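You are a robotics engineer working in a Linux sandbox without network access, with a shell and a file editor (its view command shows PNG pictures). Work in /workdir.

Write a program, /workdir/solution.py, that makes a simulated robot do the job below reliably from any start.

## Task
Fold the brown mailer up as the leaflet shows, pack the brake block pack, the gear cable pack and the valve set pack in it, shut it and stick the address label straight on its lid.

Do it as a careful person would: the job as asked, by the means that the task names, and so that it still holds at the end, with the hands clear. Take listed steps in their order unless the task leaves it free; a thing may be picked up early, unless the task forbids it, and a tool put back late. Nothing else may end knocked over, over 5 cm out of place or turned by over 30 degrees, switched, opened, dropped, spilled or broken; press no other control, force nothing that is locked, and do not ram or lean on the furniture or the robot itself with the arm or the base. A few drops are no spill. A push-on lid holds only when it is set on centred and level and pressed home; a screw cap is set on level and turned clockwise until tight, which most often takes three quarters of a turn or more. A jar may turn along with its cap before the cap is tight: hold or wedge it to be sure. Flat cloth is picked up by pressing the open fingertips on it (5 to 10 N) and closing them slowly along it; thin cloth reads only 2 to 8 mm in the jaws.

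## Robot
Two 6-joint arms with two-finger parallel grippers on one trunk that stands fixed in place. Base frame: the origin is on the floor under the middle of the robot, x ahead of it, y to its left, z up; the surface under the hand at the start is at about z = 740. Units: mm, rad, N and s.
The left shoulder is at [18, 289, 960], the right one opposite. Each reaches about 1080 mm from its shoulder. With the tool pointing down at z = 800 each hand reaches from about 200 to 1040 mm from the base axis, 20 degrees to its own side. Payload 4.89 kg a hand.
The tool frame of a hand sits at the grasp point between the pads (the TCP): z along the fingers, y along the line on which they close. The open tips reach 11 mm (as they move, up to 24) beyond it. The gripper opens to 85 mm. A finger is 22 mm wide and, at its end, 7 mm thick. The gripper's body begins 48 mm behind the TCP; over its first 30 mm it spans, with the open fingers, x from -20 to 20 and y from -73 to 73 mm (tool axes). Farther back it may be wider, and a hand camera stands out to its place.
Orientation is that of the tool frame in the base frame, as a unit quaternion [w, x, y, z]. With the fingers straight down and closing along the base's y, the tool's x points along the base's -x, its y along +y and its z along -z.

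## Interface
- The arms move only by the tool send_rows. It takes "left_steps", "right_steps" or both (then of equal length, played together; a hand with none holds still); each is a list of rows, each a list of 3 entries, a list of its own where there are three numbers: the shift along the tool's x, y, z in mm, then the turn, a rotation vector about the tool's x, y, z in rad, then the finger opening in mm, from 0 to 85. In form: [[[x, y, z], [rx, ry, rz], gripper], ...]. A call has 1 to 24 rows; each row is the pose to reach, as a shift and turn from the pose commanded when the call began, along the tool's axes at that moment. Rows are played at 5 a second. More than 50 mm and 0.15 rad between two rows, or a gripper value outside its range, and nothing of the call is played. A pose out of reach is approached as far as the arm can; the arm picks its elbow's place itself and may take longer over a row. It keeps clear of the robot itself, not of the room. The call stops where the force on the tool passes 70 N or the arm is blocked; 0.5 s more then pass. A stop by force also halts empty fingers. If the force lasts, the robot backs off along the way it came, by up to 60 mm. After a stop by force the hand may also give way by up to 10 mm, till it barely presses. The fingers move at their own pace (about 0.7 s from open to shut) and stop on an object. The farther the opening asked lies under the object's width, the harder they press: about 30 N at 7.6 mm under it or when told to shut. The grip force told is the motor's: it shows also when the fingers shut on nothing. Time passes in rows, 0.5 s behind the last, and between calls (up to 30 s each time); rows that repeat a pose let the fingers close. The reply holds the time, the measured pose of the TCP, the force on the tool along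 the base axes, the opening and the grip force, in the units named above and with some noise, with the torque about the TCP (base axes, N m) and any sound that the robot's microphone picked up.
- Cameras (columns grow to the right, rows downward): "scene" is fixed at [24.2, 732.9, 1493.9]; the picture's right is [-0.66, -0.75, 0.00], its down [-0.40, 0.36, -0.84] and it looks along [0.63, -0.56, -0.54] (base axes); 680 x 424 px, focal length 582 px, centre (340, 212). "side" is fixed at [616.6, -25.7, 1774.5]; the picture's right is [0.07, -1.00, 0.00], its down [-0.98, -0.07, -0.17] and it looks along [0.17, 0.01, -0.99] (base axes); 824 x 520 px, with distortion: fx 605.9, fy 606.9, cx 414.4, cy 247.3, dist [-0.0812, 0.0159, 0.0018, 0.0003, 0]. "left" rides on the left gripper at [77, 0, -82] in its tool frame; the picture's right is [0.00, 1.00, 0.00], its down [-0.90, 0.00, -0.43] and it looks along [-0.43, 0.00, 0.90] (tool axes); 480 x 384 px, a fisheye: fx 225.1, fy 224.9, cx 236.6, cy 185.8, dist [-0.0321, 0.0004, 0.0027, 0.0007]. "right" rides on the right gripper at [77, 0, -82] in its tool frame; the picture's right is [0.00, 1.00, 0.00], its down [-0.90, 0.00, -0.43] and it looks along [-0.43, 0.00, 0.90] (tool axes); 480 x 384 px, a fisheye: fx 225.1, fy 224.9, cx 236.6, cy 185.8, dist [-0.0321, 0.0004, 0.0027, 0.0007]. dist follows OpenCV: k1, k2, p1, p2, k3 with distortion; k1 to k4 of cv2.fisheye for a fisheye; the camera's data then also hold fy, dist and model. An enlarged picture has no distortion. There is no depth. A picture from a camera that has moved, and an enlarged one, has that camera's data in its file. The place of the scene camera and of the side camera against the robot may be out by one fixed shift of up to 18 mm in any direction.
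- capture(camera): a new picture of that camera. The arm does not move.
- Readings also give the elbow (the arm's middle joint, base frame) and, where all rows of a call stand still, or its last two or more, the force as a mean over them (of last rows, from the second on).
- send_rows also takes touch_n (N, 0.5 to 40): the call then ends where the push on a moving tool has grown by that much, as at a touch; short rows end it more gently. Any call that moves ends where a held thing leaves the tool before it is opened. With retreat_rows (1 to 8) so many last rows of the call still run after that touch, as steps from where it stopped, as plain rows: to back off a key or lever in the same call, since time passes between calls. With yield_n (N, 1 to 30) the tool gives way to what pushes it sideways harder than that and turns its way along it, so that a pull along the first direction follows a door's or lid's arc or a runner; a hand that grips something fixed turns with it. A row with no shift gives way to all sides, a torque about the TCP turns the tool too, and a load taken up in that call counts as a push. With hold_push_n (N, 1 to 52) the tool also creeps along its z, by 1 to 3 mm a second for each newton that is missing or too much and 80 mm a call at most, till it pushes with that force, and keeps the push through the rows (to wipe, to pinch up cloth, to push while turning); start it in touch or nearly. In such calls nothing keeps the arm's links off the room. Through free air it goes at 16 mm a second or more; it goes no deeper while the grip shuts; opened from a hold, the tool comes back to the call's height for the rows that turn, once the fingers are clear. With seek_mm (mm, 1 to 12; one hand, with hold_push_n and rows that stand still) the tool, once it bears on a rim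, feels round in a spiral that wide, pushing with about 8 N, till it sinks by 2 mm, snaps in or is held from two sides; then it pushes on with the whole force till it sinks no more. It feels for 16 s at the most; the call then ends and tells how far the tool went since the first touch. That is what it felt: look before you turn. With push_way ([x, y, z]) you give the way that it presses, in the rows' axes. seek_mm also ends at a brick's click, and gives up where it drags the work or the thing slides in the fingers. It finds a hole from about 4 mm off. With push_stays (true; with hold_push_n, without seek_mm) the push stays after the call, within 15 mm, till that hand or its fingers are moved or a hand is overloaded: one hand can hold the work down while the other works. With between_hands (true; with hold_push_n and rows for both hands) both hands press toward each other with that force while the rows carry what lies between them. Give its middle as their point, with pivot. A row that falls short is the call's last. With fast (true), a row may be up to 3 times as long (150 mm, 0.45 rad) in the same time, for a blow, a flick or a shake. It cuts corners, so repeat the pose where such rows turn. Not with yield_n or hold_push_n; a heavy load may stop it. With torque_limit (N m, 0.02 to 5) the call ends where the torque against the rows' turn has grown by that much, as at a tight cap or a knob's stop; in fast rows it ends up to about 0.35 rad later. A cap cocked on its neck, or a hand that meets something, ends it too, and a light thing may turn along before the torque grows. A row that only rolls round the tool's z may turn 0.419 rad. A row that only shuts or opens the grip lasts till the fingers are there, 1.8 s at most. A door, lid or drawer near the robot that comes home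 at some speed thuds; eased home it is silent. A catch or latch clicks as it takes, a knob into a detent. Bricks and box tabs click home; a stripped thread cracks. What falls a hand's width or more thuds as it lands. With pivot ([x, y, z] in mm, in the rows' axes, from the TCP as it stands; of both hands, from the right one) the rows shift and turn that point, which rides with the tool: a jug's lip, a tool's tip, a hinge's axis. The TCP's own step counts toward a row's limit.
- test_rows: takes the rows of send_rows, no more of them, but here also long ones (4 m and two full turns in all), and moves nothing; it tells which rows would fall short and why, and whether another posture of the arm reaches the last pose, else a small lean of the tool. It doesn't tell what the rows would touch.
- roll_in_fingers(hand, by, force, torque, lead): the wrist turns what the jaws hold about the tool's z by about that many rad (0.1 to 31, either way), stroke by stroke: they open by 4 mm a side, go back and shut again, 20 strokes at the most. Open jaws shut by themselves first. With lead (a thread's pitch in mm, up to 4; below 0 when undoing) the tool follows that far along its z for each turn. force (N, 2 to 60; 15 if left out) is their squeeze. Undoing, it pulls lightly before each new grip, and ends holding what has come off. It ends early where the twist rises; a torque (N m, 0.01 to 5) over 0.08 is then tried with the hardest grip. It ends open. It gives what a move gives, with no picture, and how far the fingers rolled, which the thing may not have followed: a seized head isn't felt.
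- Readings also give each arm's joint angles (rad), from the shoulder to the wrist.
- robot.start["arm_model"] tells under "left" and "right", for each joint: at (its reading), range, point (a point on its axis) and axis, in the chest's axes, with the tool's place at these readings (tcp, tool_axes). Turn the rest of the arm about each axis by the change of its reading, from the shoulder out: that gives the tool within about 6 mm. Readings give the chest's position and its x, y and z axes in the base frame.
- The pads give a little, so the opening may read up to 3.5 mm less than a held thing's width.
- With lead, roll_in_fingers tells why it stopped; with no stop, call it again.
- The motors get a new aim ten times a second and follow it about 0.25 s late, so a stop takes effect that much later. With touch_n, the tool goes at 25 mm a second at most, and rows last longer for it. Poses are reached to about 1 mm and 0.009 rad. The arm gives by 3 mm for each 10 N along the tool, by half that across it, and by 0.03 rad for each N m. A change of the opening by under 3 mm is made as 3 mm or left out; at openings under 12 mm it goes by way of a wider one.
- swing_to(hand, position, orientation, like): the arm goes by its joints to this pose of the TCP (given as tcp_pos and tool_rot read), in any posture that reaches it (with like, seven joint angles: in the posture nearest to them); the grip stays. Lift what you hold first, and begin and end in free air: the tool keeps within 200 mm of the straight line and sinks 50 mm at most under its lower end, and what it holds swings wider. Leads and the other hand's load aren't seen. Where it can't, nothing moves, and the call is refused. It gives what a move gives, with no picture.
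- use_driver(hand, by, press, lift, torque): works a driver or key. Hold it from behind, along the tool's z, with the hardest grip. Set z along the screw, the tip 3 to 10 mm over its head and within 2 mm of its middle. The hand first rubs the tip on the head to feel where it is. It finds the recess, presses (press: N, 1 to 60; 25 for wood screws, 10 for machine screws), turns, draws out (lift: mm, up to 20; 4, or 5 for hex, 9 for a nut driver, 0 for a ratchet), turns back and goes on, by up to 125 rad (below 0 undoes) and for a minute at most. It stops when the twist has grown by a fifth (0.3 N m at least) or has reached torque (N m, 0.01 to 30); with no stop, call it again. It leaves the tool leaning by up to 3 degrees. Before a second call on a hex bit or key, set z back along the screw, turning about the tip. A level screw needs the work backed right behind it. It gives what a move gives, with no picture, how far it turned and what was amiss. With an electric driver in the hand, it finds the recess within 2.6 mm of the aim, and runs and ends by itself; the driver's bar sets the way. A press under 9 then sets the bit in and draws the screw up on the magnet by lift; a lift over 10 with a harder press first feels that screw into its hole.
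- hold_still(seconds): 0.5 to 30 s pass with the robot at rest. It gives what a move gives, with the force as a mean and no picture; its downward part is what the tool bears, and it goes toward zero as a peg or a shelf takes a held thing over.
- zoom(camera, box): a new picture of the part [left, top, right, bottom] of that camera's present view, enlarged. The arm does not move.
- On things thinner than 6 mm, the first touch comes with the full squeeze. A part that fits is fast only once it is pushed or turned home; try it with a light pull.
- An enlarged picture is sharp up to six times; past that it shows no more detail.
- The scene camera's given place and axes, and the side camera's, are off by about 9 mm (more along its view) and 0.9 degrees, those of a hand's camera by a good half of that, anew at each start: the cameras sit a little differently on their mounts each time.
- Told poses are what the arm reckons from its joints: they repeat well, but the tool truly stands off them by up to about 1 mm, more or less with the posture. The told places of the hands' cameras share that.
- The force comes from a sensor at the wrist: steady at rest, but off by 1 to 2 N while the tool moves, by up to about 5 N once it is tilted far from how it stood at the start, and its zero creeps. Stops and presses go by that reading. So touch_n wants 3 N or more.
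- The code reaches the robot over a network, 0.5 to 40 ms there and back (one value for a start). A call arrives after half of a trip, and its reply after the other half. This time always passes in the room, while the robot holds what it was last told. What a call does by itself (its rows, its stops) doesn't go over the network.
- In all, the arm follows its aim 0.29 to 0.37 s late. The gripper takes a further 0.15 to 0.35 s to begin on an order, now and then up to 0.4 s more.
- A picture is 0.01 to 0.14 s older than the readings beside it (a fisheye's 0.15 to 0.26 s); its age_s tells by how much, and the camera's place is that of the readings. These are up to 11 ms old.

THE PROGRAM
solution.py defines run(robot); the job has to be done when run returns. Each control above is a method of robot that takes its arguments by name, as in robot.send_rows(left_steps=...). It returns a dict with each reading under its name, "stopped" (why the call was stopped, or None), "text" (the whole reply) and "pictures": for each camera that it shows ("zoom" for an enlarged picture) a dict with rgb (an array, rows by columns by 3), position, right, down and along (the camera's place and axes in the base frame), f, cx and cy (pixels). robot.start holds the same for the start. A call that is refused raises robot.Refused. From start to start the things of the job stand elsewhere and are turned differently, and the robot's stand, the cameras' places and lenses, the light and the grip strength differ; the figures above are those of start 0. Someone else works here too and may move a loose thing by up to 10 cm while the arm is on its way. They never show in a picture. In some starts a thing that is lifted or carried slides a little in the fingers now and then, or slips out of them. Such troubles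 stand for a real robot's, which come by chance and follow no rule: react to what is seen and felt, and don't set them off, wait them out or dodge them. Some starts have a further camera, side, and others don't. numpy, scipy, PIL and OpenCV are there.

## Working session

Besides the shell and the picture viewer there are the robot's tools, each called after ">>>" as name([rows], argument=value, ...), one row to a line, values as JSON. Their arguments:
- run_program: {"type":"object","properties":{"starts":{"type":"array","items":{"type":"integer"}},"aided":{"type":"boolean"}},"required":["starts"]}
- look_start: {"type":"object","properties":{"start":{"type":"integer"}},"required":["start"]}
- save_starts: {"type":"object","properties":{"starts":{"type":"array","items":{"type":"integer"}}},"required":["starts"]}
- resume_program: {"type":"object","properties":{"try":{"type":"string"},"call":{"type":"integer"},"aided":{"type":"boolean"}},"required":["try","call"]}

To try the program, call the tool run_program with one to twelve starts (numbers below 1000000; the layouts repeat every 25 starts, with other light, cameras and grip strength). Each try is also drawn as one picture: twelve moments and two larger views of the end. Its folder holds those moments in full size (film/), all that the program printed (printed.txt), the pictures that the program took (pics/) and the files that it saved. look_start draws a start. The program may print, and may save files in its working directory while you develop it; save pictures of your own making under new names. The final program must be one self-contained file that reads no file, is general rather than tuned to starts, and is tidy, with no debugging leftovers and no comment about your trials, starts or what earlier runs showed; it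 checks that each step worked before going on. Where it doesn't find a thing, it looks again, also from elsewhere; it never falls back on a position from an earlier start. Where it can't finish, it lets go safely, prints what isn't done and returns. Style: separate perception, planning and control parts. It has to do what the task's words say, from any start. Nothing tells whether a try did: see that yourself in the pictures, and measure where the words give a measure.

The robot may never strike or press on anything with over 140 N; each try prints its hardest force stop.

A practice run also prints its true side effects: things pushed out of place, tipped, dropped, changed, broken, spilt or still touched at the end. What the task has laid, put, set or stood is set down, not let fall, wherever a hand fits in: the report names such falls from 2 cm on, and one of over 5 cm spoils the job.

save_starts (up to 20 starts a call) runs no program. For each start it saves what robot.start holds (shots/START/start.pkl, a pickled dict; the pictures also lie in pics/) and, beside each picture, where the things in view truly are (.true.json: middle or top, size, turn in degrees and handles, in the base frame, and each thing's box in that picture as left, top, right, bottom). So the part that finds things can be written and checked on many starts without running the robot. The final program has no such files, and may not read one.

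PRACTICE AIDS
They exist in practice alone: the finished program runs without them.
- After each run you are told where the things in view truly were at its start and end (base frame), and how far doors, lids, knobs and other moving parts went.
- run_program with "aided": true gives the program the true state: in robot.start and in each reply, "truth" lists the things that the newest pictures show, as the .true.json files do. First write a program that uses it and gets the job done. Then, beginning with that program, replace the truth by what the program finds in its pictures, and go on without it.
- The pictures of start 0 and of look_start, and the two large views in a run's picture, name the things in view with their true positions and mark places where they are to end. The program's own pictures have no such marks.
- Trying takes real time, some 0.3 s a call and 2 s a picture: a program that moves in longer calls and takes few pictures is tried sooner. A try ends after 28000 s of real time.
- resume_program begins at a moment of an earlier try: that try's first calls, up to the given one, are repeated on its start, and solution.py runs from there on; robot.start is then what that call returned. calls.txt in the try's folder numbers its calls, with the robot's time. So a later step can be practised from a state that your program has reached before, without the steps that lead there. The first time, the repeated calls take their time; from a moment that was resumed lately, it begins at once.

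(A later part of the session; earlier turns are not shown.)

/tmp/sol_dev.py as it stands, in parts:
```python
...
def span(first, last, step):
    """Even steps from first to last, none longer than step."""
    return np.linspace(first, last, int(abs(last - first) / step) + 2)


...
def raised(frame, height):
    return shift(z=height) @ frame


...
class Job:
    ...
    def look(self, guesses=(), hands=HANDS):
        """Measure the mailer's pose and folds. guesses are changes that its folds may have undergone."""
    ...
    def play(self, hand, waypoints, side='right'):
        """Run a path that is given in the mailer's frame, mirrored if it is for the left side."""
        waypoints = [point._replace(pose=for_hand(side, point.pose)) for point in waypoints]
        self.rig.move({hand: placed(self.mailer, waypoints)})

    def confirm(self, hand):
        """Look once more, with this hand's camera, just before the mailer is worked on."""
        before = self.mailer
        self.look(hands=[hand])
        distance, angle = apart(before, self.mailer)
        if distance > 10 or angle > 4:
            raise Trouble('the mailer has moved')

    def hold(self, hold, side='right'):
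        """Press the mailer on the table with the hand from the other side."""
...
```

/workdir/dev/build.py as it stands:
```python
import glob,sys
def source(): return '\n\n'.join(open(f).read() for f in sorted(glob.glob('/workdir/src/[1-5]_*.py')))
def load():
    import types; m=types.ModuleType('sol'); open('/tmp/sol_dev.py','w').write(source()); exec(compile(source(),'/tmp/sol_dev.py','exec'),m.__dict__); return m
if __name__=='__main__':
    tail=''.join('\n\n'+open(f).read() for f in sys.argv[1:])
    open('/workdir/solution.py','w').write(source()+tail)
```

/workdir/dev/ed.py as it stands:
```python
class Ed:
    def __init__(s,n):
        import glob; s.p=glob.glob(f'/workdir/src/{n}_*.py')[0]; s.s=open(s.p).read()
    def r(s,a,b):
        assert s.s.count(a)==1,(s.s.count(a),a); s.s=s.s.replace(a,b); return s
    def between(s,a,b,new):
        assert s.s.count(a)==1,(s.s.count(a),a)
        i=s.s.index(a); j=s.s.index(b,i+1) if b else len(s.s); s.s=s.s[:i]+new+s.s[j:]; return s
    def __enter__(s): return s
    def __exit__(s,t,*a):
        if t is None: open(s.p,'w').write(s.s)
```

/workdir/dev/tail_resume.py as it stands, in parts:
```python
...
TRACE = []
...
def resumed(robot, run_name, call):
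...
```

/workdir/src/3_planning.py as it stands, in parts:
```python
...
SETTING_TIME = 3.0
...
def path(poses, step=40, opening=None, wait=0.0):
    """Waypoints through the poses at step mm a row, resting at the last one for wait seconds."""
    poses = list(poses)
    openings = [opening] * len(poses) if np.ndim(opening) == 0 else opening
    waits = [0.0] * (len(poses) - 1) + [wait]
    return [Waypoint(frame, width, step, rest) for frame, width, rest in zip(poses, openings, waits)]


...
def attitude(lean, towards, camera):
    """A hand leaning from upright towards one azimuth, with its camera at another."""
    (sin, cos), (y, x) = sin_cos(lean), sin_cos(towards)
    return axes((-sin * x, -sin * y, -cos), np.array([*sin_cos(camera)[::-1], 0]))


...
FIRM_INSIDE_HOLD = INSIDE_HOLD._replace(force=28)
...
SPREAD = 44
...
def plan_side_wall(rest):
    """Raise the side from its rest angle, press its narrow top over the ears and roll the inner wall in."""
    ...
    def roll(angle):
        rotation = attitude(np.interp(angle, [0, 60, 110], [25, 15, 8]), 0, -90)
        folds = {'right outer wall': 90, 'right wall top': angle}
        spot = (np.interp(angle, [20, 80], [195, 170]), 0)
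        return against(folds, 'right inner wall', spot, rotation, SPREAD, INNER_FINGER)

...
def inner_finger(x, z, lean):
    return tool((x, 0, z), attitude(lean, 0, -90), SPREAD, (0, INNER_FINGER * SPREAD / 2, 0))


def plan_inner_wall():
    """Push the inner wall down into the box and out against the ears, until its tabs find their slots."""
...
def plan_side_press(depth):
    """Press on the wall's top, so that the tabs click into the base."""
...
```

>>> run_program(starts=[1,12,5,9], aided=true)

```text
start 1: the program ran to its end; ended at 891 s after 380 calls; force stops 0; side effects: none; picture: runs/070_start1/film.png
truly, at the start (base frame, mm): brown mailer middle [717.0, 28.0, 741.0], turned -91.0 degrees; brake block pack middle [856.0, -219.0, 749.0], turned -95.0 degrees; brown mailer inside top [721.0, 28.0, 743.0], turned -91.0 degrees; gear cable pack middle [743.0, -317.0, 748.0], turned 106.0 degrees; valve set pack middle [935.0, -322.0, 748.0], turned 75.0 degrees; address label middle [708.0, 331.0, 800.0], turned -59.0 degrees; brown mailer left front ear middle [637.0, 143.0, 741.0], turned to -0.0 degrees (shut 90.0, open 0.0); brown mailer left outer wall middle [719.0, 151.0, 741.0], turned to -0.0 degrees (shut 90.0, open 0.0); brown mailer left wall top middle [720.0, 184.0, 741.0], turned to 0.0 degrees (shut 90.0, open 0.0); brown mailer left inner wall middle [720.0, 216.0, 741.0], turned to 0.0 degrees (shut 90.0, open 0.0); brown mailer front wall middle [633.0, 30.0, 741.0], turned to 0.0 degrees (shut 90.0, open 0.0); brown mailer left back ear middle [801.0, 140.0, 741.0], turned to 0.0 degrees (shut 90.0, open 0.0); label stand middle [736.0, 347.0, 770.0], turned -59.0 degrees; brown mailer back wall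 middle [800.0, 27.0, 741.0], turned to -0.0 degrees (shut 90.0, open 0.0); brown mailer right inner wall middle [713.0, -160.0, 741.0], turned to 0.0 degrees (shut 90.0, open 0.0); brown mailer right front ear middle [632.0, -84.0, 741.0], turned to -0.0 degrees (shut 90.0, open 0.0)
truly, at the end (base frame, mm): brown mailer middle [651.0, 29.0, 741.0], turned -91.0 degrees; brake block pack middle [657.0, 79.0, 752.0], turned 179.0 degrees; brown mailer inside top [655.0, 29.0, 743.0], turned -91.0 degrees; gear cable pack middle [658.0, -16.0, 751.0], turned 0.0 degrees; valve set pack middle [657.0, 31.0, 751.0], turned 0.0 degrees; address label middle [651.0, 9.0, 800.0], turned -91.0 degrees; brown mailer left wall top middle [652.0, 119.0, 801.0], turned to 85.1 degrees (shut 90.0, open 0.0); brown mailer right wall top middle [650.0, -61.0, 801.0], turned to 89.4 degrees (shut 90.0, open 0.0); label stand middle [735.0, 347.0, 770.0], turned -59.0 degrees; brown mailer left outer wall middle [652.0, 123.0, 771.0], turned to 89.5 degrees (shut 90.0, open 0.0); brown mailer left front ear middle [622.0, 120.0, 770.0], turned to 89.5 degrees (shut 90.0, open 0.0); brown mailer right outer wall middle [650.0, -64.0, 771.0], turned to 89.5 degrees (shut 90.0, open 0.0); brown mailer right front ear middle [620.0, -61.0, 770.0], turned to 89.5 degrees (shut 90.0, open 0.0); brown mailer left lid wing middle [653.0, 111.0, 777.0], turned to 91.0 degrees (shut 90.0, open 0.0); brown mailer left inner wall middle [652.0, 116.0, 772.0], turned to 94.2 degrees (shut 90.0, open 0.0); brown mailer right lid wing middle [652.0, -53.0, 777.0], turned to 89.0 degrees (shut 90.0, open 0.0)
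truly, parts that move: brown mailer left front ear turns from 90 (shut) to 0 (open) degrees: -0 at the start, -76 to 155.1 on the way, 89.5 at the end; brown mailer left outer wall turns from 90 (shut) to 0 (open) degrees: -0 at the start, -0 to 90.4 on the way, 89.5 at the end; brown mailer left wall top turns from 90 (shut) to 0 (open) degrees: 0 at the start, -0.8 to 95.1 on the way, 85.1 at the end; brown mailer left inner wall turns from 90 (shut) to 0 (open) degrees: 0 at the start, 0 to 106.6 on the way, 94.2 at the end; brown mailer front wall turns from 90 (shut) to 0 (open) degrees: 0 at the start, 0 to 160.4 on the way, 89.3 at the end; brown mailer left back ear turns from 90 (shut) to 0 (open) degrees: 0 at the start, -48.2 to 148.7 on the way, 89.5 at the end; brown mailer back wall turns from 90 (shut) to 0 (open) degrees: -0 at the start, -0 to 153.3 on the way, 91 at the end; brown mailer right inner wall turns from 90 (shut) to 0 (open) degrees: 0 at the start, -0.1 to 106.9 on the way, 89.9 at the end
[0] t=0 find the things
[36] t=58 bring the mailer to the edge of the table
[57] t=97 fold the front wall
  [70] mailer  (0.5 0.6 0.4)  | true bw=28 
  [84] mailer  (1.2 0.2 -0.4)  | true fw=92 lfe=-41 rfe=-41 
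[84] t=165 fold the back wall
  [97] mailer  (0.8 0.7 -0.4)  | true bw=40 
  [123] mailer  (0.4 -0.1 0.4)  | true bw=88 lid=-19 lbe=-24 rbe=-24 
[123] t=267 fold the ears
  [139] mailer  (0.4 0.8 0.1)  | true rfe=85 rbe=85 
  [155] mailer  (0.6 0.0 0.1) lfe=82/88 | true lfe=88 lbe=84 
[155] t=357 fold the side walls
  [170] mailer  (1.1 -0.2 -0.4) fw=84/90 lfe=82/88 | true bw=88 fw=90 row=30 
  [186] mailer  (0.3 0.0 0.4) fw=82/89 lfe=82/88 | true rfe=90 rbe=90 row=90 rwt=85 riw=94 
  [200] mailer  (0.9 0.1 -0.0) lfe=82/88 | true bw=88 fw=89 low=30 
  [217] mailer  (0.4 0.2 0.1)  | true lfe=90 lbe=90 low=90 lwt=85 liw=94 
[217] t=525 put the packs in
[291] t=654 fold the wings and the tuck
  [304] mailer  (1.0 0.8 0.1)  | true lid=-1 
  [316] mailer  (0.9 0.6 -0.1)  | true rw=87 
  [328] mailer  (0.4 0.3 0.1)  | true lw=91 
  [344] mailer  (1.3 0.8 -0.2)  | true lid=20 tuck=47 
[344] t=801 shut the lid
  [360] mailer  (0.5 0.8 -0.2)  | true lid=91 tuck=88 
[360] t=844 stick the label on
  [378] mailer  (0.7 1.0 0.5)  | true lid=92 
The mailer is folded, packed, shut and labelled.
[380] t=891 end

start 12: the program ran to its end; ended at 404 s after 201 calls; force stops 0; side effects: none; picture: runs/070_start12/film.png
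truly, at the start (base frame, mm): brown mailer middle [869.0, 8.0, 741.0], turned 67.0 degrees; brake block pack middle [756.0, -323.0, 749.0], turned -103.0 degrees; brown mailer inside top [865.0, 9.0, 743.0], turned 67.0 degrees; gear cable pack middle [922.0, -305.0, 748.0], turned 122.0 degrees; valve set pack middle [1005.0, -124.0, 748.0], turned 116.0 degrees; address label middle [781.0, 348.0, 800.0], turned -98.0 degrees; brown mailer tuck flap middle [645.0, 105.0, 741.0], turned to -0.0 degrees (shut 90.0, open 0.0); brown mailer right lid wing middle [758.0, 169.0, 741.0], turned to 0.0 degrees (shut 90.0, open 0.0); brown mailer lid middle [717.0, 73.0, 741.0], turned to -0.0 degrees (shut 90.0, open 0.0); label stand middle [812.0, 344.0, 770.0], turned -98.0 degrees; brown mailer right back ear middle [839.0, 145.0, 741.0], turned to 0.0 degrees (shut 90.0, open 0.0); brown mailer back wall middle [792.0, 41.0, 741.0], turned to -0.0 degrees (shut 90.0, open 0.0); brown mailer left lid wing middle [675.0, -21.0, 741.0], turned to 0.0 degrees (shut 90.0, open 0.0); brown mailer left inner wall middle [794.0, -165.0, 741.0], turned to 0.0 degrees (shut 90.0, open 0.0); brown mailer left wall top middle [807.0, -135.0, 741.0], turned to 0.0 degrees (shut 90.0, open 0.0); brown mailer left back ear middle [748.0, -64.0, 741.0], turned to 0.0 degrees (shut 90.0, open 0.0)
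truly, at the end (base frame, mm): brown mailer middle [509.0, 4.0, 87.0], turned 34.0 degrees; brake block pack middle [773.0, -400.0, 749.0], turned -103.0 degrees; brown mailer inside top [511.0, 0.0, 89.0], turned 34.0 degrees; gear cable pack middle [898.0, -335.0, 748.0], turned 164.0 degrees; valve set pack middle [994.0, -287.0, 748.0], turned 116.0 degrees; address label middle [781.0, 348.0, 800.0], turned -98.0 degrees; label stand middle [812.0, 344.0, 770.0], turned -98.0 degrees
truly, parts that move: brown mailer tuck flap turns from 90 (shut) to 0 (open) degrees: -0 at the start, -0 to 0.2 on the way, 0.1 at the end; brown mailer right lid wing turns from 90 (shut) to 0 (open) degrees: 0 at the start, 0 to 2.7 on the way, 1.5 at the end; brown mailer lid turns from 90 (shut) to 0 (open) degrees: -0 at the start, -1.2 to 7.6 on the way, -1.2 at the end; brown mailer right back ear turns from 90 (shut) to 0 (open) degrees: 0 at the start, -9.9 to 0.3 on the way, -9.9 at the end; brown mailer back wall turns from 90 (shut) to 0 (open) degrees: -0 at the start, -0.1 to 140.9 on the way, 140.7 at the end; brown mailer left lid wing turns from 90 (shut) to 0 (open) degrees: 0 at the start, 0 to 0.5 on the way, 0.1 at the end; brown mailer left inner wall turns from 90 (shut) to 0 (open) degrees: 0 at the start, 0 to 0.9 on the way, 0.6 at the end; brown mailer left wall top turns from 90 (shut) to 0 (open) degrees: 0 at the start, -0.8 to 0.4 on the way, -0.7 at the end
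[0] t=0 find the things
[36] t=69 bring the mailer to the edge of the table
[132] t=222 fold the front wall
  [145] mailer  (0.9 0.3 0.1)  | true bw=27 
  [159] mailer  (0.4 0.1 -0.6)  | true fw=92 lfe=-40 rfe=-40 
[159] t=291 fold the back wall
  [172] mailer  (1.0 -0.1 -0.7)  | true bw=40 
  [185] heard: thud
  [199] BAD mailer NONE  | true bw=141 lid=-1 lbe=-8 rbe=-10 
Stopped: a path is out of reach of the right arm. Not done: fold the back wall, fold the ears, fold the side walls, put the packs in, fold the wings and the tuck, shut the lid, stick the label on.
[201] t=404 end

start 5: the program ran to its end; ended at 668 s after 286 calls; force stops 0; side effects: none; picture: runs/070_start5/film.png
truly, at the start (base frame, mm): brown mailer middle [709.0, 27.0, 741.0], turned -100.0 degrees; brake block pack middle [703.0, -271.0, 749.0], turned -157.0 degrees; brown mailer inside top [713.0, 27.0, 743.0], turned -100.0 degrees; gear cable pack middle [833.0, -318.0, 748.0], turned -115.0 degrees; valve set pack middle [857.0, -177.0, 748.0], turned -11.0 degrees; address label middle [660.0, 330.0, 800.0], turned -100.0 degrees; brown mailer left front ear middle [647.0, 153.0, 741.0], turned to -0.0 degrees (shut 90.0, open 0.0); brown mailer front wall middle [627.0, 41.0, 741.0], turned to 0.0 degrees (shut 90.0, open 0.0); brown mailer right inner wall middle [678.0, -158.0, 741.0], turned to 0.0 degrees (shut 90.0, open 0.0); brown mailer right wall top middle [683.0, -126.0, 741.0], turned to 0.0 degrees (shut 90.0, open 0.0); brown mailer left outer wall middle [729.0, 149.0, 741.0], turned to -0.0 degrees (shut 90.0, open 0.0); brown mailer left wall top middle [735.0, 181.0, 741.0], turned to 0.0 degrees (shut 90.0, open 0.0); brown mailer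 right front ear middle [609.0, -71.0, 741.0], turned to -0.0 degrees (shut 90.0, open 0.0); brown mailer right outer wall middle [689.0, -94.0, 741.0], turned to -0.0 degrees (shut 90.0, open 0.0); brown mailer left inner wall middle [740.0, 213.0, 741.0], turned to 0.0 degrees (shut 90.0, open 0.0); label stand middle [691.0, 325.0, 770.0], turned -100.0 degrees
truly, at the end (base frame, mm): brown mailer middle [624.0, -60.0, 741.0], turned -90.0 degrees; brake block pack middle [698.0, -357.0, 749.0], turned -157.0 degrees; brown mailer inside top [628.0, -60.0, 743.0], turned -90.0 degrees; gear cable pack middle [833.0, -318.0, 748.0], turned -115.0 degrees; valve set pack middle [754.0, -266.0, 748.0], turned -10.0 degrees; address label middle [660.0, 330.0, 800.0], turned -100.0 degrees; brown mailer right inner wall middle [624.0, -193.0, 797.0], turned to 2.8 degrees (shut 90.0, open 0.0); brown mailer right wall top middle [624.0, -206.0, 768.0], turned to 87.8 degrees (shut 90.0, open 0.0); brown mailer left inner wall middle [623.0, 128.0, 742.0], turned to 0.3 degrees (shut 90.0, open 0.0); brown mailer left lid wing middle [724.0, 44.0, 842.0], turned to 0.1 degrees (shut 90.0, open 0.0); brown mailer right lid wing middle [724.0, -163.0, 842.0], turned to 1.0 degrees (shut 90.0, open 0.0); brown mailer left wall top middle [623.0, 96.0, 742.0], turned to -0.4 degrees (shut 90.0, open 0.0); brown mailer right front ear middle [588.0, -150.0, 774.0], turned to 88.5 degrees (shut 90.0, open 0.0); brown mailer left front ear middle [587.0, 31.0, 774.0], turned to 88.4 degrees (shut 90.0, open 0.0); brown mailer right outer wall middle [624.0, -180.0, 753.0], turned to 22.9 degrees (shut 90.0, open 0.0); brown mailer left back ear middle [663.0, 33.0, 775.0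], turned to 82.6 degrees (shut 90.0, open 0.0)
truly, parts that move: brown mailer left front ear turns from 90 (shut) to 0 (open) degrees: -0 at the start, -76.1 to 156.4 on the way, 88.4 at the end; brown mailer front wall turns from 90 (shut) to 0 (open) degrees: 0 at the start, 0 to 160.4 on the way, 78.6 at the end; brown mailer right inner wall turns from 90 (shut) to 0 (open) degrees: 0 at the start, 0 to 29.6 on the way, 2.8 at the end; brown mailer right wall top turns from 90 (shut) to 0 (open) degrees: 0 at the start, 0 to 133 on the way, 87.8 at the end; brown mailer left outer wall turns from 90 (shut) to 0 (open) degrees: -0 at the start, -0 to 1 on the way, 0.1 at the end; brown mailer left wall top turns from 90 (shut) to 0 (open) degrees: 0 at the start, -0.7 to 0.3 on the way, -0.4 at the end; brown mailer right front ear turns from 90 (shut) to 0 (open) degrees: -0 at the start, -76.1 to 154 on the way, 88.5 at the end; brown mailer right outer wall turns from 90 (shut) to 0 (open) degrees: -0 at the start, -0 to 85.8 on the way, 22.9 at the end
[0] t=0 find the things
[36] t=59 bring the mailer to the edge of the table
[85] t=127 fold the front wall
  [98] mailer  (-0.7 0.0 0.2)  | true bw=27 
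  [112] mailer  (-0.3 -0.6 0.1)  | true fw=92 lfe=-41 rfe=-41 
[112] t=194 fold the back wall
  [125] mailer  (0.0 -0.8 -0.2)  | true bw=40 
  [151] mailer  (-0.1 -0.8 0.2)  | true bw=86 lid=-18 lbe=-15 rbe=-15 
[151] t=295 fold the ears
  [167] mailer  (-0.2 -0.8 -0.3)  | true rfe=87 rbe=84 
  [183] mailer  (0.2 -0.7 -0.3) lfe=81/89 | true lfe=89 lbe=83 
[183] t=387 fold the side walls
  [207] mailer  (-0.4 -1.2 0.4) fw=82/92 lfe=81/89 | true bw=86 fw=92 row=30 
  [224] BAD mailer  (0.5 -0.6 0.5) fw=80/91 rwt=27/51 riw=58/18 lfe=81/89 | true rfe=87 rbe=84 row=39 rwt=51 riw=18 
  [230] BAD mailer NONE  
  [241] BAD mailer NONE  | true rfe=88 rbe=86 row=24 rwt=79 riw=3 
  [258] BAD mailer  (-0.3 -0.7 0.3) rwt=35/85 riw=59/3 | true rfe=88 rbe=86 row=23 rwt=85 riw=3 
  [284] BAD mailer  (-0.3 -0.9 0.3) rwt=35/88 riw=60/3 | true rfe=88 rbe=86 row=23 rwt=88 riw=3 
Stopped: the right outer wall stands at 23 degrees. Not done: fold the side walls, put the packs in, fold the wings and the tuck, shut the lid, stick the label on.
[286] t=668 end

start 9: the program ran to its end; ended at 668 s after 275 calls; force stops 0; side effects: none; picture: runs/070_start9/film.png
truly, at the start (base frame, mm): brown mailer middle [823.0, -62.0, 741.0], turned 43.0 degrees; brake block pack middle [675.0, -411.0, 749.0], turned 109.0 degrees; brown mailer inside top [820.0, -59.0, 743.0], turned 43.0 degrees; gear cable pack middle [856.0, -453.0, 748.0], turned 120.0 degrees; valve set pack middle [779.0, -285.0, 748.0], turned 165.0 degrees; address label middle [783.0, 275.0, 800.0], turned -90.0 degrees; brown mailer tuck flap middle [657.0, 117.0, 741.0], turned to -0.0 degrees (shut 90.0, open 0.0); brown mailer left inner wall middle [685.0, -190.0, 741.0], turned to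 0.0 degrees (shut 90.0, open 0.0); brown mailer left lid wing middle [634.0, -11.0, 741.0], turned to 0.0 degrees (shut 90.0, open 0.0); brown mailer lid middle [711.0, 59.0, 741.0], turned to -0.0 degrees (shut 90.0, open 0.0); brown mailer left front ear middle [795.0, -200.0, 741.0], turned to -0.0 degrees (shut 90.0, open 0.0); brown mailer left wall top middle [709.0, -168.0, 741.0], turned to 0.0 degrees (shut 90.0, open 0.0); brown mailer left outer wall middle [733.0, -146.0, 741.0], turned to -0.0 degrees (shut 90.0, open 0.0); brown mailer right lid wing middle [786.0, 130.0, 741.0], turned to 0.0 degrees (shut 90.0, open 0.0); label stand middle [815.0, 275.0, 770.0], turned -90.0 degrees; brown mailer back wall middle [766.0, -1.0, 741.0], turned to -0.0 degrees (shut 90.0, open 0.0)
truly, at the end (base frame, mm): brown mailer middle [623.0, -69.0, 741.0], turned -90.0 degrees; brake block pack middle [675.0, -411.0, 749.0], turned 109.0 degrees; brown mailer inside top [627.0, -69.0, 743.0], turned -90.0 degrees; gear cable pack middle [856.0, -453.0, 748.0], turned 120.0 degrees; valve set pack middle [775.0, -295.0, 748.0], turned 177.0 degrees; address label middle [783.0, 275.0, 800.0], turned -90.0 degrees; brown mailer right inner wall middle [623.0, -202.0, 797.0], turned to 2.8 degrees (shut 90.0, open 0.0); brown mailer right wall top middle [623.0, -215.0, 768.0], turned to 88.4 degrees (shut 90.0, open 0.0); brown mailer left inner wall middle [622.0, 119.0, 742.0], turned to 0.3 degrees (shut 90.0, open 0.0); brown mailer left lid wing middle [722.0, 35.0, 842.0], turned to 0.1 degrees (shut 90.0, open 0.0); brown mailer right lid wing middle [722.0, -172.0, 842.0], turned to 1.0 degrees (shut 90.0, open 0.0); brown mailer left wall top middle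 [622.0, 87.0, 742.0], turned to -0.4 degrees (shut 90.0, open 0.0); brown mailer left front ear middle [585.0, 22.0, 774.0], turned to 87.1 degrees (shut 90.0, open 0.0); brown mailer right front ear middle [585.0, -159.0, 774.0], turned to 88.2 degrees (shut 90.0, open 0.0); brown mailer right outer wall middle [623.0, -189.0, 753.0], turned to 22.9 degrees (shut 90.0, open 0.0); brown mailer left back ear middle [661.0, 24.0, 775.0], turned to 83.7 degrees (shut 90.0, open 0.0)
truly, parts that move: brown mailer tuck flap turns from 90 (shut) to 0 (open) degrees: -0 at the start, -4.8 to 0.2 on the way, -1.2 at the end; brown mailer left inner wall turns from 90 (shut) to 0 (open) degrees: 0 at the start, 0 to 0.9 on the way, 0.3 at the end; brown mailer left lid wing turns from 90 (shut) to 0 (open) degrees: 0 at the start, 0 to 0.2 on the way, 0.1 at the end; brown mailer lid turns from 90 (shut) to 0 (open) degrees: -0 at the start, -42.4 to 7.7 on the way, -18.4 at the end; brown mailer left front ear turns from 90 (shut) to 0 (open) degrees: -0 at the start, -76.2 to 153.9 on the way, 87.1 at the end; brown mailer left wall top turns from 90 (shut) to 0 (open) degrees: 0 at the start, -0.8 to 0.5 on the way, -0.4 at the end; brown mailer left outer wall turns from 90 (shut) to 0 (open) degrees: -0 at the start, -0 to 0.8 on the way, 0.1 at the end; brown mailer right lid wing turns from 90 (shut) to 0 (open) degrees: 0 at the start, 0 to 2.8 on the way, 1 at the end
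[0] t=0 find the things
[36] t=60 bring the mailer to the edge of the table
[92] t=160 fold the front wall
  [105] mailer  (-1.0 0.4 0.0)  | true bw=28 
  [119] mailer  (0.0 0.4 0.2)  | true fw=92 lfe=-41 rfe=-41 
[119] t=227 fold the back wall
  [132] mailer  (-0.1 0.6 -0.2)  | true bw=40 
  [158] mailer  (-0.5 -0.1 0.1)  | true bw=90 lid=-19 lbe=-27 rbe=-27 
[158] t=331 fold the ears
  [174] mailer  (-0.6 0.7 0.5)  | true rfe=87 rbe=85 
  [190] mailer  (-0.6 -0.2 0.5)  | true lfe=87 lbe=84 
[190] t=424 fold the side walls
  [205] mailer  (-1.1 -0.4 0.1) fw=82/92 | true bw=89 fw=92 row=30 
  [222] BAD mailer  (-1.0 0.3 0.2) fw=82/91 rfe=81/87 rwt=22/52 riw=55/16 | true rfe=87 rbe=85 row=39 rwt=52 riw=16 
  [239] BAD mailer  (-0.3 -0.1 0.2) fw=91/76 rwt=60/82 riw=24/3 | true rfe=88 rbe=87 row=24 rwt=82 riw=3 
  [256] BAD mailer  (-0.3 0.9 0.4) rwt=33/86 riw=57/3 | true rfe=88 rbe=87 row=23 rwt=86 riw=3 
  [273] BAD mailer  (-0.5 0.4 0.5) rwt=34/88 riw=59/3 | true rfe=88 rbe=87 row=23 rwt=88 riw=3 
Stopped: the right outer wall stands at 23 degrees. Not done: fold the side walls, put the packs in, fold the wings and the tuck, shut the lid, stick the label on.
[275] t=668 end
```

```bash
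cd /workdir; sed -n 205,223p runs/070_start9/calls.txt | tr '\n' ';'; cat > /tmp/t.py <<'E'
def run(robot):
    job=resumed(robot,'070_start9',205)
    job.look()
    job.hold(FIRM_INSIDE_HOLD); job.confirm('right')
    TRACE[:]=['right outer wall','right wall top','right inner wall','front wall','back wall','right front ear','right back ear']
    job.rig.ROWS_A_CALL=5
    job.play('right',plan_side_wall(30))
E
python3 dev/build.py dev/tail_shadow.py dev/tail_resume.py /tmp/t.py
```

```text
205 463.9 s capture;206 466.5 s send_rows;207 470.3 s send_rows;208 471.8 s send_rows;209 472.9 s send_rows;210 473.9 s hold_still;211 473.9 s capture;212 479.6 s send_rows;213 485.1 s send_rows;214 490.6 s send_rows;215 496.1 s send_rows;216 500.6 s send_rows;217 505.1 s send_rows;218 509.8 s send_rows;219 512.5 s send_rows;220 513.5 s hold_still;221 513.5 s capture;222 513.5 s capture;223 516.2 s send_rows;
```

>>> resume_program(try="070_start9", call=205, aided=true)

```text
start 9: the program ran to its end; ended at 515 s after 32 calls; force stops 0; side effects: order box is still touched; order box right inner is still touched; picture: runs/071_start9/film.png
truly, at the start (base frame, mm): brown mailer middle [823.0, -62.0, 741.0], turned 43.0 degrees; brake block pack middle [675.0, -411.0, 749.0], turned 109.0 degrees; brown mailer inside top [820.0, -59.0, 743.0], turned 43.0 degrees; gear cable pack middle [856.0, -453.0, 748.0], turned 120.0 degrees; valve set pack middle [779.0, -285.0, 748.0], turned 165.0 degrees; address label middle [783.0, 275.0, 800.0], turned -90.0 degrees; brown mailer tuck flap middle [657.0, 117.0, 741.0], turned to -0.0 degrees (shut 90.0, open 0.0); brown mailer left inner wall middle [685.0, -190.0, 741.0], turned to 0.0 degrees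 (shut 90.0, open 0.0); brown mailer left lid wing middle [634.0, -11.0, 741.0], turned to 0.0 degrees (shut 90.0, open 0.0); brown mailer lid middle [711.0, 59.0, 741.0], turned to -0.0 degrees (shut 90.0, open 0.0); brown mailer left front ear middle [795.0, -200.0, 741.0], turned to -0.0 degrees (shut 90.0, open 0.0); brown mailer left wall top middle [709.0, -168.0, 741.0], turned to 0.0 degrees (shut 90.0, open 0.0); brown mailer left outer wall middle [733.0, -146.0, 741.0], turned to -0.0 degrees (shut 90.0, open 0.0); brown mailer right lid wing middle [786.0, 130.0, 741.0], turned to 0.0 degrees (shut 90.0, open 0.0); label stand middle [815.0, 275.0, 770.0], turned -90.0 degrees; brown mailer back wall middle [766.0, -1.0, 741.0], turned to -0.0 degrees (shut 90.0, open 0.0)
truly, at the end (base frame, mm): brown mailer middle [622.0, -72.0, 741.0], turned -90.0 degrees; brake block pack middle [675.0, -411.0, 749.0], turned 109.0 degrees; brown mailer inside top [626.0, -72.0, 743.0], turned -90.0 degrees; gear cable pack middle [856.0, -453.0, 748.0], turned 120.0 degrees; valve set pack middle [775.0, -295.0, 748.0], turned 177.0 degrees; address label middle [783.0, 275.0, 800.0], turned -90.0 degrees; brown mailer right inner wall middle [622.0, -144.0, 811.0], turned to 19.0 degrees (shut 90.0, open 0.0); brown mailer right wall top middle [622.0, -175.0, 801.0], turned to 67.2 degrees (shut 90.0, open 0.0); brown mailer left front ear middle [592.0, 19.0, 769.0], turned to 87.2 degrees (shut 90.0, open 0.0); brown mailer left back ear middle [654.0, 21.0, 771.0], turned to 83.8 degrees (shut 90.0, open 0.0); brown mailer right outer wall middle [622.0, -171.0, 771.0], turned to 77.9 degrees (shut 90.0, open 0.0); brown mailer front wall middle [569.0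, -72.0, 771.0], turned to 91.1 degrees (shut 90.0, open 0.0); brown mailer back wall middle [677.0, -72.0, 771.0], turned to 87.7 degrees (shut 90.0, open 0.0); brown mailer right front ear middle [592.0, -162.0, 769.0], turned to 88.8 degrees (shut 90.0, open 0.0); brown mailer right back ear middle [653.0, -163.0, 771.0], turned to 88.1 degrees (shut 90.0, open 0.0); brown mailer right lid wing middle [697.0, -176.0, 850.0], turned to 1.2 degrees (shut 90.0, open 0.0)
truly, parts that move: brown mailer tuck flap turns from 90 (shut) to 0 (open) degrees: -0 at the start, -4.8 to 0.2 on the way, -1.2 at the end; brown mailer left inner wall turns from 90 (shut) to 0 (open) degrees: 0 at the start, 0 to 0.9 on the way, 0.4 at the end; brown mailer left lid wing turns from 90 (shut) to 0 (open) degrees: 0 at the start, 0 to 0.2 on the way, 0.1 at the end; brown mailer lid turns from 90 (shut) to 0 (open) degrees: -0 at the start, -42.4 to 7.7 on the way, -18.8 at the end; brown mailer left front ear turns from 90 (shut) to 0 (open) degrees: -0 at the start, -76.2 to 153.9 on the way, 87.2 at the end; brown mailer left wall top turns from 90 (shut) to 0 (open) degrees: 0 at the start, -0.8 to 0.5 on the way, -0.4 at the end; brown mailer left outer wall turns from 90 (shut) to 0 (open) degrees: -0 at the start, -0 to 0.8 on the way, 0.1 at the end; brown mailer right lid wing turns from 90 (shut) to 0 (open) degrees: 0 at the start, 0 to 2.8 on the way, 1.2 at the end
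   215 r[241,-1,102]F[0,-2,-1]w0 [621.0, -71.0] -90.0 row=30 rwt=0 riw=-0 fw=92 bw=89 rfe=87 rbe=85
   216 r[222,-1,26]F[0,-2,-1]w0 [621.0, -71.0] -90.0 row=30 rwt=0 riw=-0 fw=92 bw=89 rfe=87 rbe=85
   217 r[190,-1,48]F[0,-2,-2]w0 [621.0, -71.0] -90.0 row=35 rwt=1 riw=0 fw=92 bw=89 rfe=87 rbe=85
   218 r[161,-1,75]F[1,-1,-2]w0 [621.0, -71.0] -90.0 row=52 rwt=3 riw=3 fw=92 bw=88 rfe=87 rbe=86
   219 r[142,-1,86]F[2,-2,-1]w28 [621.0, -71.0] -90.0 row=71 rwt=6 riw=5 fw=92 bw=88 rfe=87 rbe=87
   220 r[120,-1,93]F[1,-1,-1]w44 [621.0, -71.0] -90.0 row=88 rwt=5 riw=4 fw=92 bw=88 rfe=87 rbe=89
   221 r[103,-1,92]F[2,-1,1]w44 [621.0, -71.0] -90.0 row=90 rwt=13 riw=11 fw=92 bw=88 rfe=87 rbe=90
   222 r[95,-1,78]F[1,-1,3]w44 [621.0, -71.0] -90.0 row=90 rwt=36 riw=13 fw=92 bw=88 rfe=90 rbe=90
   223 r[96,-1,65]F[0,0,3]w45 [621.0, -71.0] -90.0 row=88 rwt=64 riw=12 fw=92 bw=88 rfe=89 rbe=89
   224 r[99,-1,59]F[1,-1,7]w45 [621.0, -71.0] -90.0 row=84 rwt=83 riw=13 fw=92 bw=88 rfe=89 rbe=89
   225 r[98,-1,58]F[-1,-4,18]w46 [621.0, -71.0] -90.0 row=84 rwt=82 riw=14 fw=92 bw=88 rfe=89 rbe=89
   226 r[98,0,58]F[-1,-3,17]w46 [621.0, -71.0] -90.0 row=84 rwt=82 riw=14 fw=92 bw=88 rfe=89 rbe=89
   227 r[98,-1,58]F[-1,-3,17]w46 [622.0, -71.0] -90.0 row=84 rwt=82 riw=14 fw=92 bw=88 rfe=89 rbe=89
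   228 r[87,-1,56]F[-3,-2,11]w47 [622.0, -71.0] -90.0 row=84 rwt=82 riw=14 fw=92 bw=88 rfe=89 rbe=89
   229 r[76,-1,48]F[9,-2,14]w50 [622.0, -71.0] -90.0 row=88 rwt=80 riw=13 fw=92 bw=88 rfe=89 rbe=89
   230 r[79,0,23]F[13,0,12]w50 [622.0, -71.0] -90.0 row=91 rwt=94 riw=22 fw=91 bw=88 rfe=96 rbe=96
   231 r[84,-2,17]F[0,0,4]w51 [622.0, -71.0] -90.0 row=88 rwt=98 riw=27 fw=91 bw=88 rfe=89 rbe=89
   232 r[93,-1,19]F[-7,-2,5]w52 [622.0, -72.0] -90.0 row=88 rwt=97 riw=21 fw=91 bw=88 rfe=89 rbe=89
   233 r[101,-1,24]F[-8,-1,6]w52 [622.0, -72.0] -90.0 row=87 rwt=94 riw=24 fw=91 bw=88 rfe=89 rbe=89
   234 r[111,0,29]F[-4,0,7]w51 [622.0, -72.0] -90.0 row=86 rwt=90 riw=27 fw=91 bw=88 rfe=89 rbe=89
   235 r[111,0,24]F[-7,-1,16]w53 [622.0, -72.0] -90.0 row=86 rwt=87 riw=38 fw=91 bw=88 rfe=89 rbe=89
   236 r[111,0,23]F[-6,-4,26]w53 [622.0, -72.0] -90.0 row=86 rwt=88 riw=37 fw=91 bw=88 rfe=89 rbe=89
   237 r[92,-1,74]F[1,0,0]w44 [622.0, -72.0] -90.0 row=78 rwt=67 riw=19 fw=91 bw=88 rfe=89 rbe=88
```

```bash
cd /workdir; cut -c1-150 runs/066*/printed.txt | head -50; cat > /tmp/t.py <<'E'
def run(robot):
    for c in ('right','left','side','scene'):
        try: robot.capture(camera=c)
        except Exception as x: print(x)
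E
python3 dev/build.py /tmp/t.py
```

```text
   323 r[98,-1,62]F[0,0,4]w44 [676.0, 14.0] -90.0 fw=81 bw=84 row=86 rwt=72 riw=11
   324 r[100,0,59]F[0,0,5]w44 [676.0, 14.0] -90.0 fw=81 bw=84 row=84 rwt=85 riw=10
   325 r[99,0,54]F[-1,-1,6]w45 [676.0, 14.0] -90.0 fw=82 bw=84 row=86 rwt=81 riw=32
   326 r[74,-1,54]F[1,1,0]w44 [676.0, 14.0] -90.0 fw=82 bw=84 row=90 rwt=79 riw=23
   327 r[78,-1,13]F[-1,1,0]w44 [676.0, 14.0] -90.0 fw=83 bw=84 row=89 rwt=89 riw=59
   328 r[109,-1,21]F[-12,0,-7]w46 [676.0, 12.0] -90.0 fw=84 bw=84 row=90 rwt=71 riw=109
   329 r[109,-1,16]F[-13,-1,8]w46 [676.0, 12.0] -90.0 fw=84 bw=84 row=90 rwt=80 riw=100
   330 r[92,-1,75]F[0,0,-1]w44 [676.0, 12.0] -90.0 fw=88 bw=88 row=90 rwt=80 riw=99
 click, click
```

>>> resume_program(try="071_start9", call=230)

```text
start 9: the program ran to its end; ended at 503 s after 4 calls; force stops 0; side effects: order box is still touched; order box right side is still touched; order box right inner is still touched; picture: runs/072_start9/film.png
truly, at the start (base frame, mm): brown mailer middle [823.0, -62.0, 741.0], turned 43.0 degrees; brake block pack middle [675.0, -411.0, 749.0], turned 109.0 degrees; brown mailer inside top [820.0, -59.0, 743.0], turned 43.0 degrees; gear cable pack middle [856.0, -453.0, 748.0], turned 120.0 degrees; valve set pack middle [779.0, -285.0, 748.0], turned 165.0 degrees; address label middle [783.0, 275.0, 800.0], turned -90.0 degrees; brown mailer tuck flap middle [657.0, 117.0, 741.0], turned to -0.0 degrees (shut 90.0, open 0.0); brown mailer left inner wall middle [685.0, -190.0, 741.0], turned to 0.0 degrees (shut 90.0, open 0.0); brown mailer left lid wing middle [634.0, -11.0, 741.0], turned to 0.0 degrees (shut 90.0, open 0.0); brown mailer lid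 middle [711.0, 59.0, 741.0], turned to -0.0 degrees (shut 90.0, open 0.0); brown mailer left front ear middle [795.0, -200.0, 741.0], turned to -0.0 degrees (shut 90.0, open 0.0); brown mailer left wall top middle [709.0, -168.0, 741.0], turned to 0.0 degrees (shut 90.0, open 0.0); brown mailer left outer wall middle [733.0, -146.0, 741.0], turned to -0.0 degrees (shut 90.0, open 0.0); brown mailer right lid wing middle [786.0, 130.0, 741.0], turned to 0.0 degrees (shut 90.0, open 0.0); label stand middle [815.0, 275.0, 770.0], turned -90.0 degrees; brown mailer back wall middle [766.0, -1.0, 741.0], turned to -0.0 degrees (shut 90.0, open 0.0)
truly, at the end (base frame, mm): brown mailer middle [622.0, -71.0, 741.0], turned -90.0 degrees; brake block pack middle [675.0, -411.0, 749.0], turned 109.0 degrees; brown mailer inside top [626.0, -71.0, 743.0], turned -90.0 degrees; gear cable pack middle [856.0, -453.0, 748.0], turned 120.0 degrees; valve set pack middle [775.0, -295.0, 748.0], turned 177.0 degrees; address label middle [783.0, 275.0, 800.0], turned -90.0 degrees; brown mailer right inner wall middle [622.0, -132.0, 785.0], turned to 21.9 degrees (shut 90.0, open 0.0); brown mailer right outer wall middle [622.0, -164.0, 771.0], turned to 90.6 degrees (shut 90.0, open 0.0); brown mailer right wall top middle [622.0, -160.0, 800.0], turned to 96.9 degrees (shut 90.0, open 0.0); brown mailer right front ear middle [592.0, -159.0, 769.0], turned to 95.8 degrees (shut 90.0, open 0.0); brown mailer right back ear middle [653.0, -159.0, 770.0], turned to 95.7 degrees (shut 90.0, open 0.0); brown mailer left front ear middle [592.0, 20.0, 769.0], turned to 87.2 degrees (shut 90.0, open 0.0); brown mailer left back ear middle [653.0, 21.0, 770.0], turned to 83.8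 degrees (shut 90.0, open 0.0); brown mailer front wall middle [568.0, -71.0, 771.0], turned to 91.2 degrees (shut 90.0, open 0.0); brown mailer back wall middle [677.0, -71.0, 771.0], turned to 87.9 degrees (shut 90.0, open 0.0); brown mailer left outer wall middle [622.0, 52.0, 742.0], turned to 0.1 degrees (shut 90.0, open 0.0)
truly, parts that move: brown mailer tuck flap turns from 90 (shut) to 0 (open) degrees: -0 at the start, -1.2 to -0 on the way, -1.2 at the end; brown mailer left inner wall turns from 90 (shut) to 0 (open) degrees: 0 at the start, 0 to 0.4 on the way, 0.4 at the end; brown mailer left lid wing turns from 90 (shut) to 0 (open) degrees: 0 at the start, 0 to 0.1 on the way, 0.1 at the end; brown mailer lid turns from 90 (shut) to 0 (open) degrees: -0 at the start, -18.8 to -0 on the way, -18.8 at the end; brown mailer left front ear turns from 90 (shut) to 0 (open) degrees: -0 at the start, -0 to 87.3 on the way, 87.2 at the end; brown mailer left wall top turns from 90 (shut) to 0 (open) degrees: 0 at the start, -0.4 to 0 on the way, -0.4 at the end; brown mailer left outer wall turns from 90 (shut) to 0 (open) degrees: -0 at the start, -0 to 0.1 on the way, 0.1 at the end; brown mailer right lid wing turns from 90 (shut) to 0 (open) degrees: 0 at the start, 0 to 1.2 on the way, 1.2 at the end
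```

```bash
cd /workdir; ls runs/072_start9/pics runs/072_start9/film; python3 - <<'E'
import cv2,glob,numpy as np
fs=sorted(glob.glob('runs/072_start9/pics/*.png'))[-4:]
ims=[cv2.imread(f) for f in fs]; print(fs,[i.shape for i in ims])
r=[i for f,i in zip(fs,ims) if 'right' in f][-1]; l=[i for f,i in zip(fs,ims) if 'left' in f][-1]
cv2.imwrite('pics/t.png',np.hstack([cv2.resize(i[100:340,120:360],None,fx=3,fy=3,interpolation=cv2.INTER_CUBIC) for i in (r,l)]))
E
```

```text
runs/072_start9/film:
00_464s.png
01_464s.png
02_489s.png
03_489s.png
04_489s.png
05_489s.png
06_503s.png
07_503s.png
08_503s.png
09_503s.png
10_503s.png
11_503s.png

runs/072_start9/pics:
277_right.json
277_right.png
278_left.json
278_left.png
279_side.json
279_side.png
280_scene.json
280_scene.png
['runs/072_start9/pics/277_right.png', 'runs/072_start9/pics/278_left.png', 'runs/072_start9/pics/279_side.png', 'runs/072_start9/pics/280_scene.png'] [(384, 480, 3), (384, 480, 3), (520, 824, 3), (424, 680, 3)]
```

View /workdir/pics/t.png

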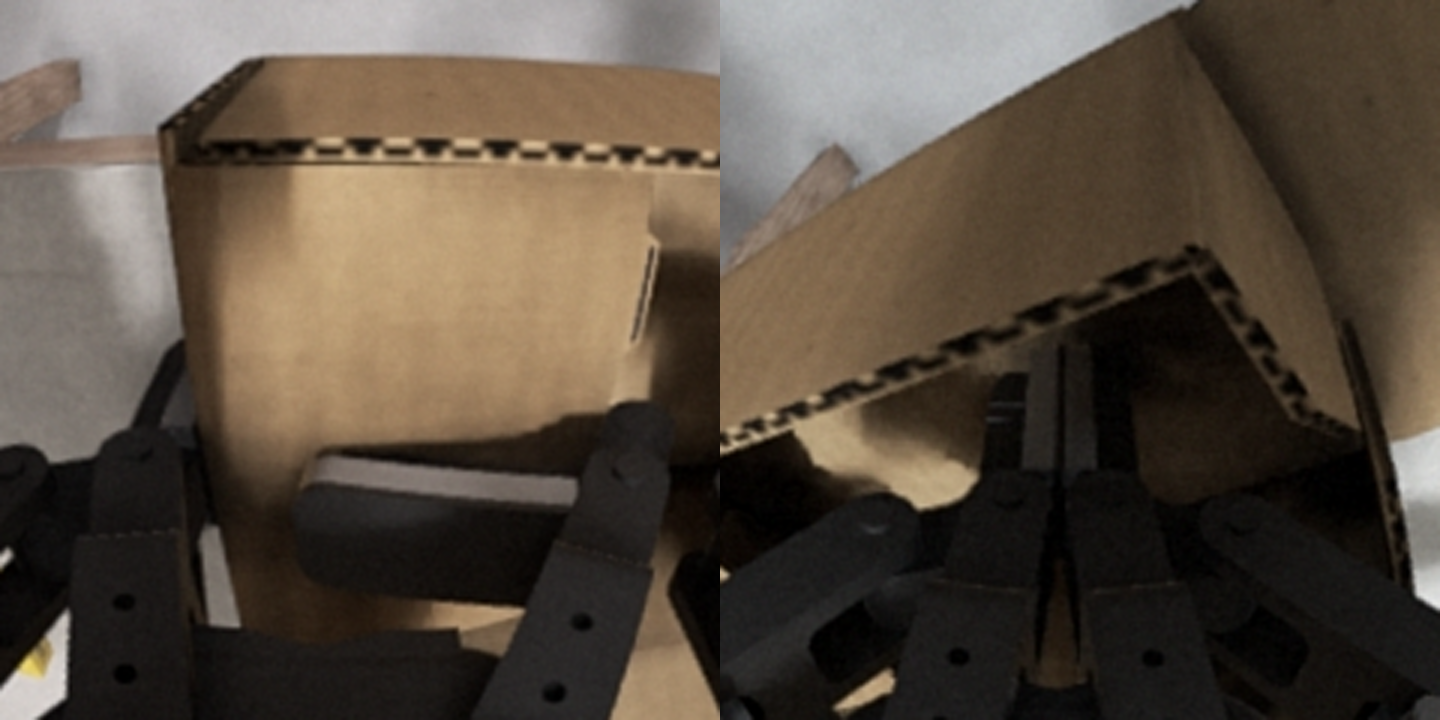

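```bash
cd /workdir; cat > /tmp/e.py <<'E'
import sys; sys.path.insert(0,'/workdir/dev')
from ed import Ed
with Ed(3) as e:
    e.r('''        rotation = attitude(np.interp(angle, [0, 60, 110], [25, 15, 8]), 0, -90)
        folds = {'right outer wall': 90, 'right wall top': angle}
        spot = (np.interp(angle, [20, 80], [195, 170]), 0)
''','''        rotation = attitude(np.interp(angle, [0, 60, 90], [25, 15, 11]), 0, -90)
        folds = {'right outer wall': 90, 'right wall top': angle}
        spot = (np.interp(angle, [5, 45], [193, 180]), 0)
''')
    e.r('''            + path(poses, 12, openings) + path(map(roll, span(0, 95, 5)), 8)
            + path([raised(roll(95), -6)], 2, wait=SETTING_TIME) + plan_inner_wall())''','''            + path(poses, 12, openings) + path(map(roll, span(0, 90, 5)), 8)
            + path([inner_finger(68, 50, 10)], 2, wait=SETTING_TIME) + plan_inner_wall())''')
    e.r("down = ((52, 55, 6), (53, 20, 0), (56, 11, -5), (66, 11, -5))","down = ((67, 45, 9), (66, 30, 4), (66, 11, -5))")
    e.r("for key in down], 6, SPREAD)","for key in down], 4, SPREAD)")
E
python3 /tmp/e.py; cat > /tmp/t.py <<'E'
def run(robot):
    job=resumed(robot,'070_start9',205)
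    job.confirm('right')
    W=plan_side_wall(30)
    job.play('right',W[:20])
    TRACE[:]=['right outer wall','right wall top','right inner wall','right front ear','right back ear']
    job.rig.ROWS_A_CALL=5
    job.play('right',W[20:])
    job.rig.ROWS_A_CALL=24
    job.play('right',plan_side_press(7)); print(job.rig.heard)
E
python3 dev/build.py dev/tail_shadow.py dev/tail_resume.py /tmp/t.py; sed -n 205,216p runs/071_start9/calls.txt | tr '\n' ';'
```

```text
205 463.9 s capture;206 464.9 s hold_still;207 465.2 s capture;208 465.2 s capture;209 467.7 s send_rows;210 471.6 s send_rows;211 473.1 s send_rows;212 474.2 s send_rows;213 475.2 s hold_still;214 475.2 s capture;215 477.2 s send_rows;216 478.9 s send_rows;
```

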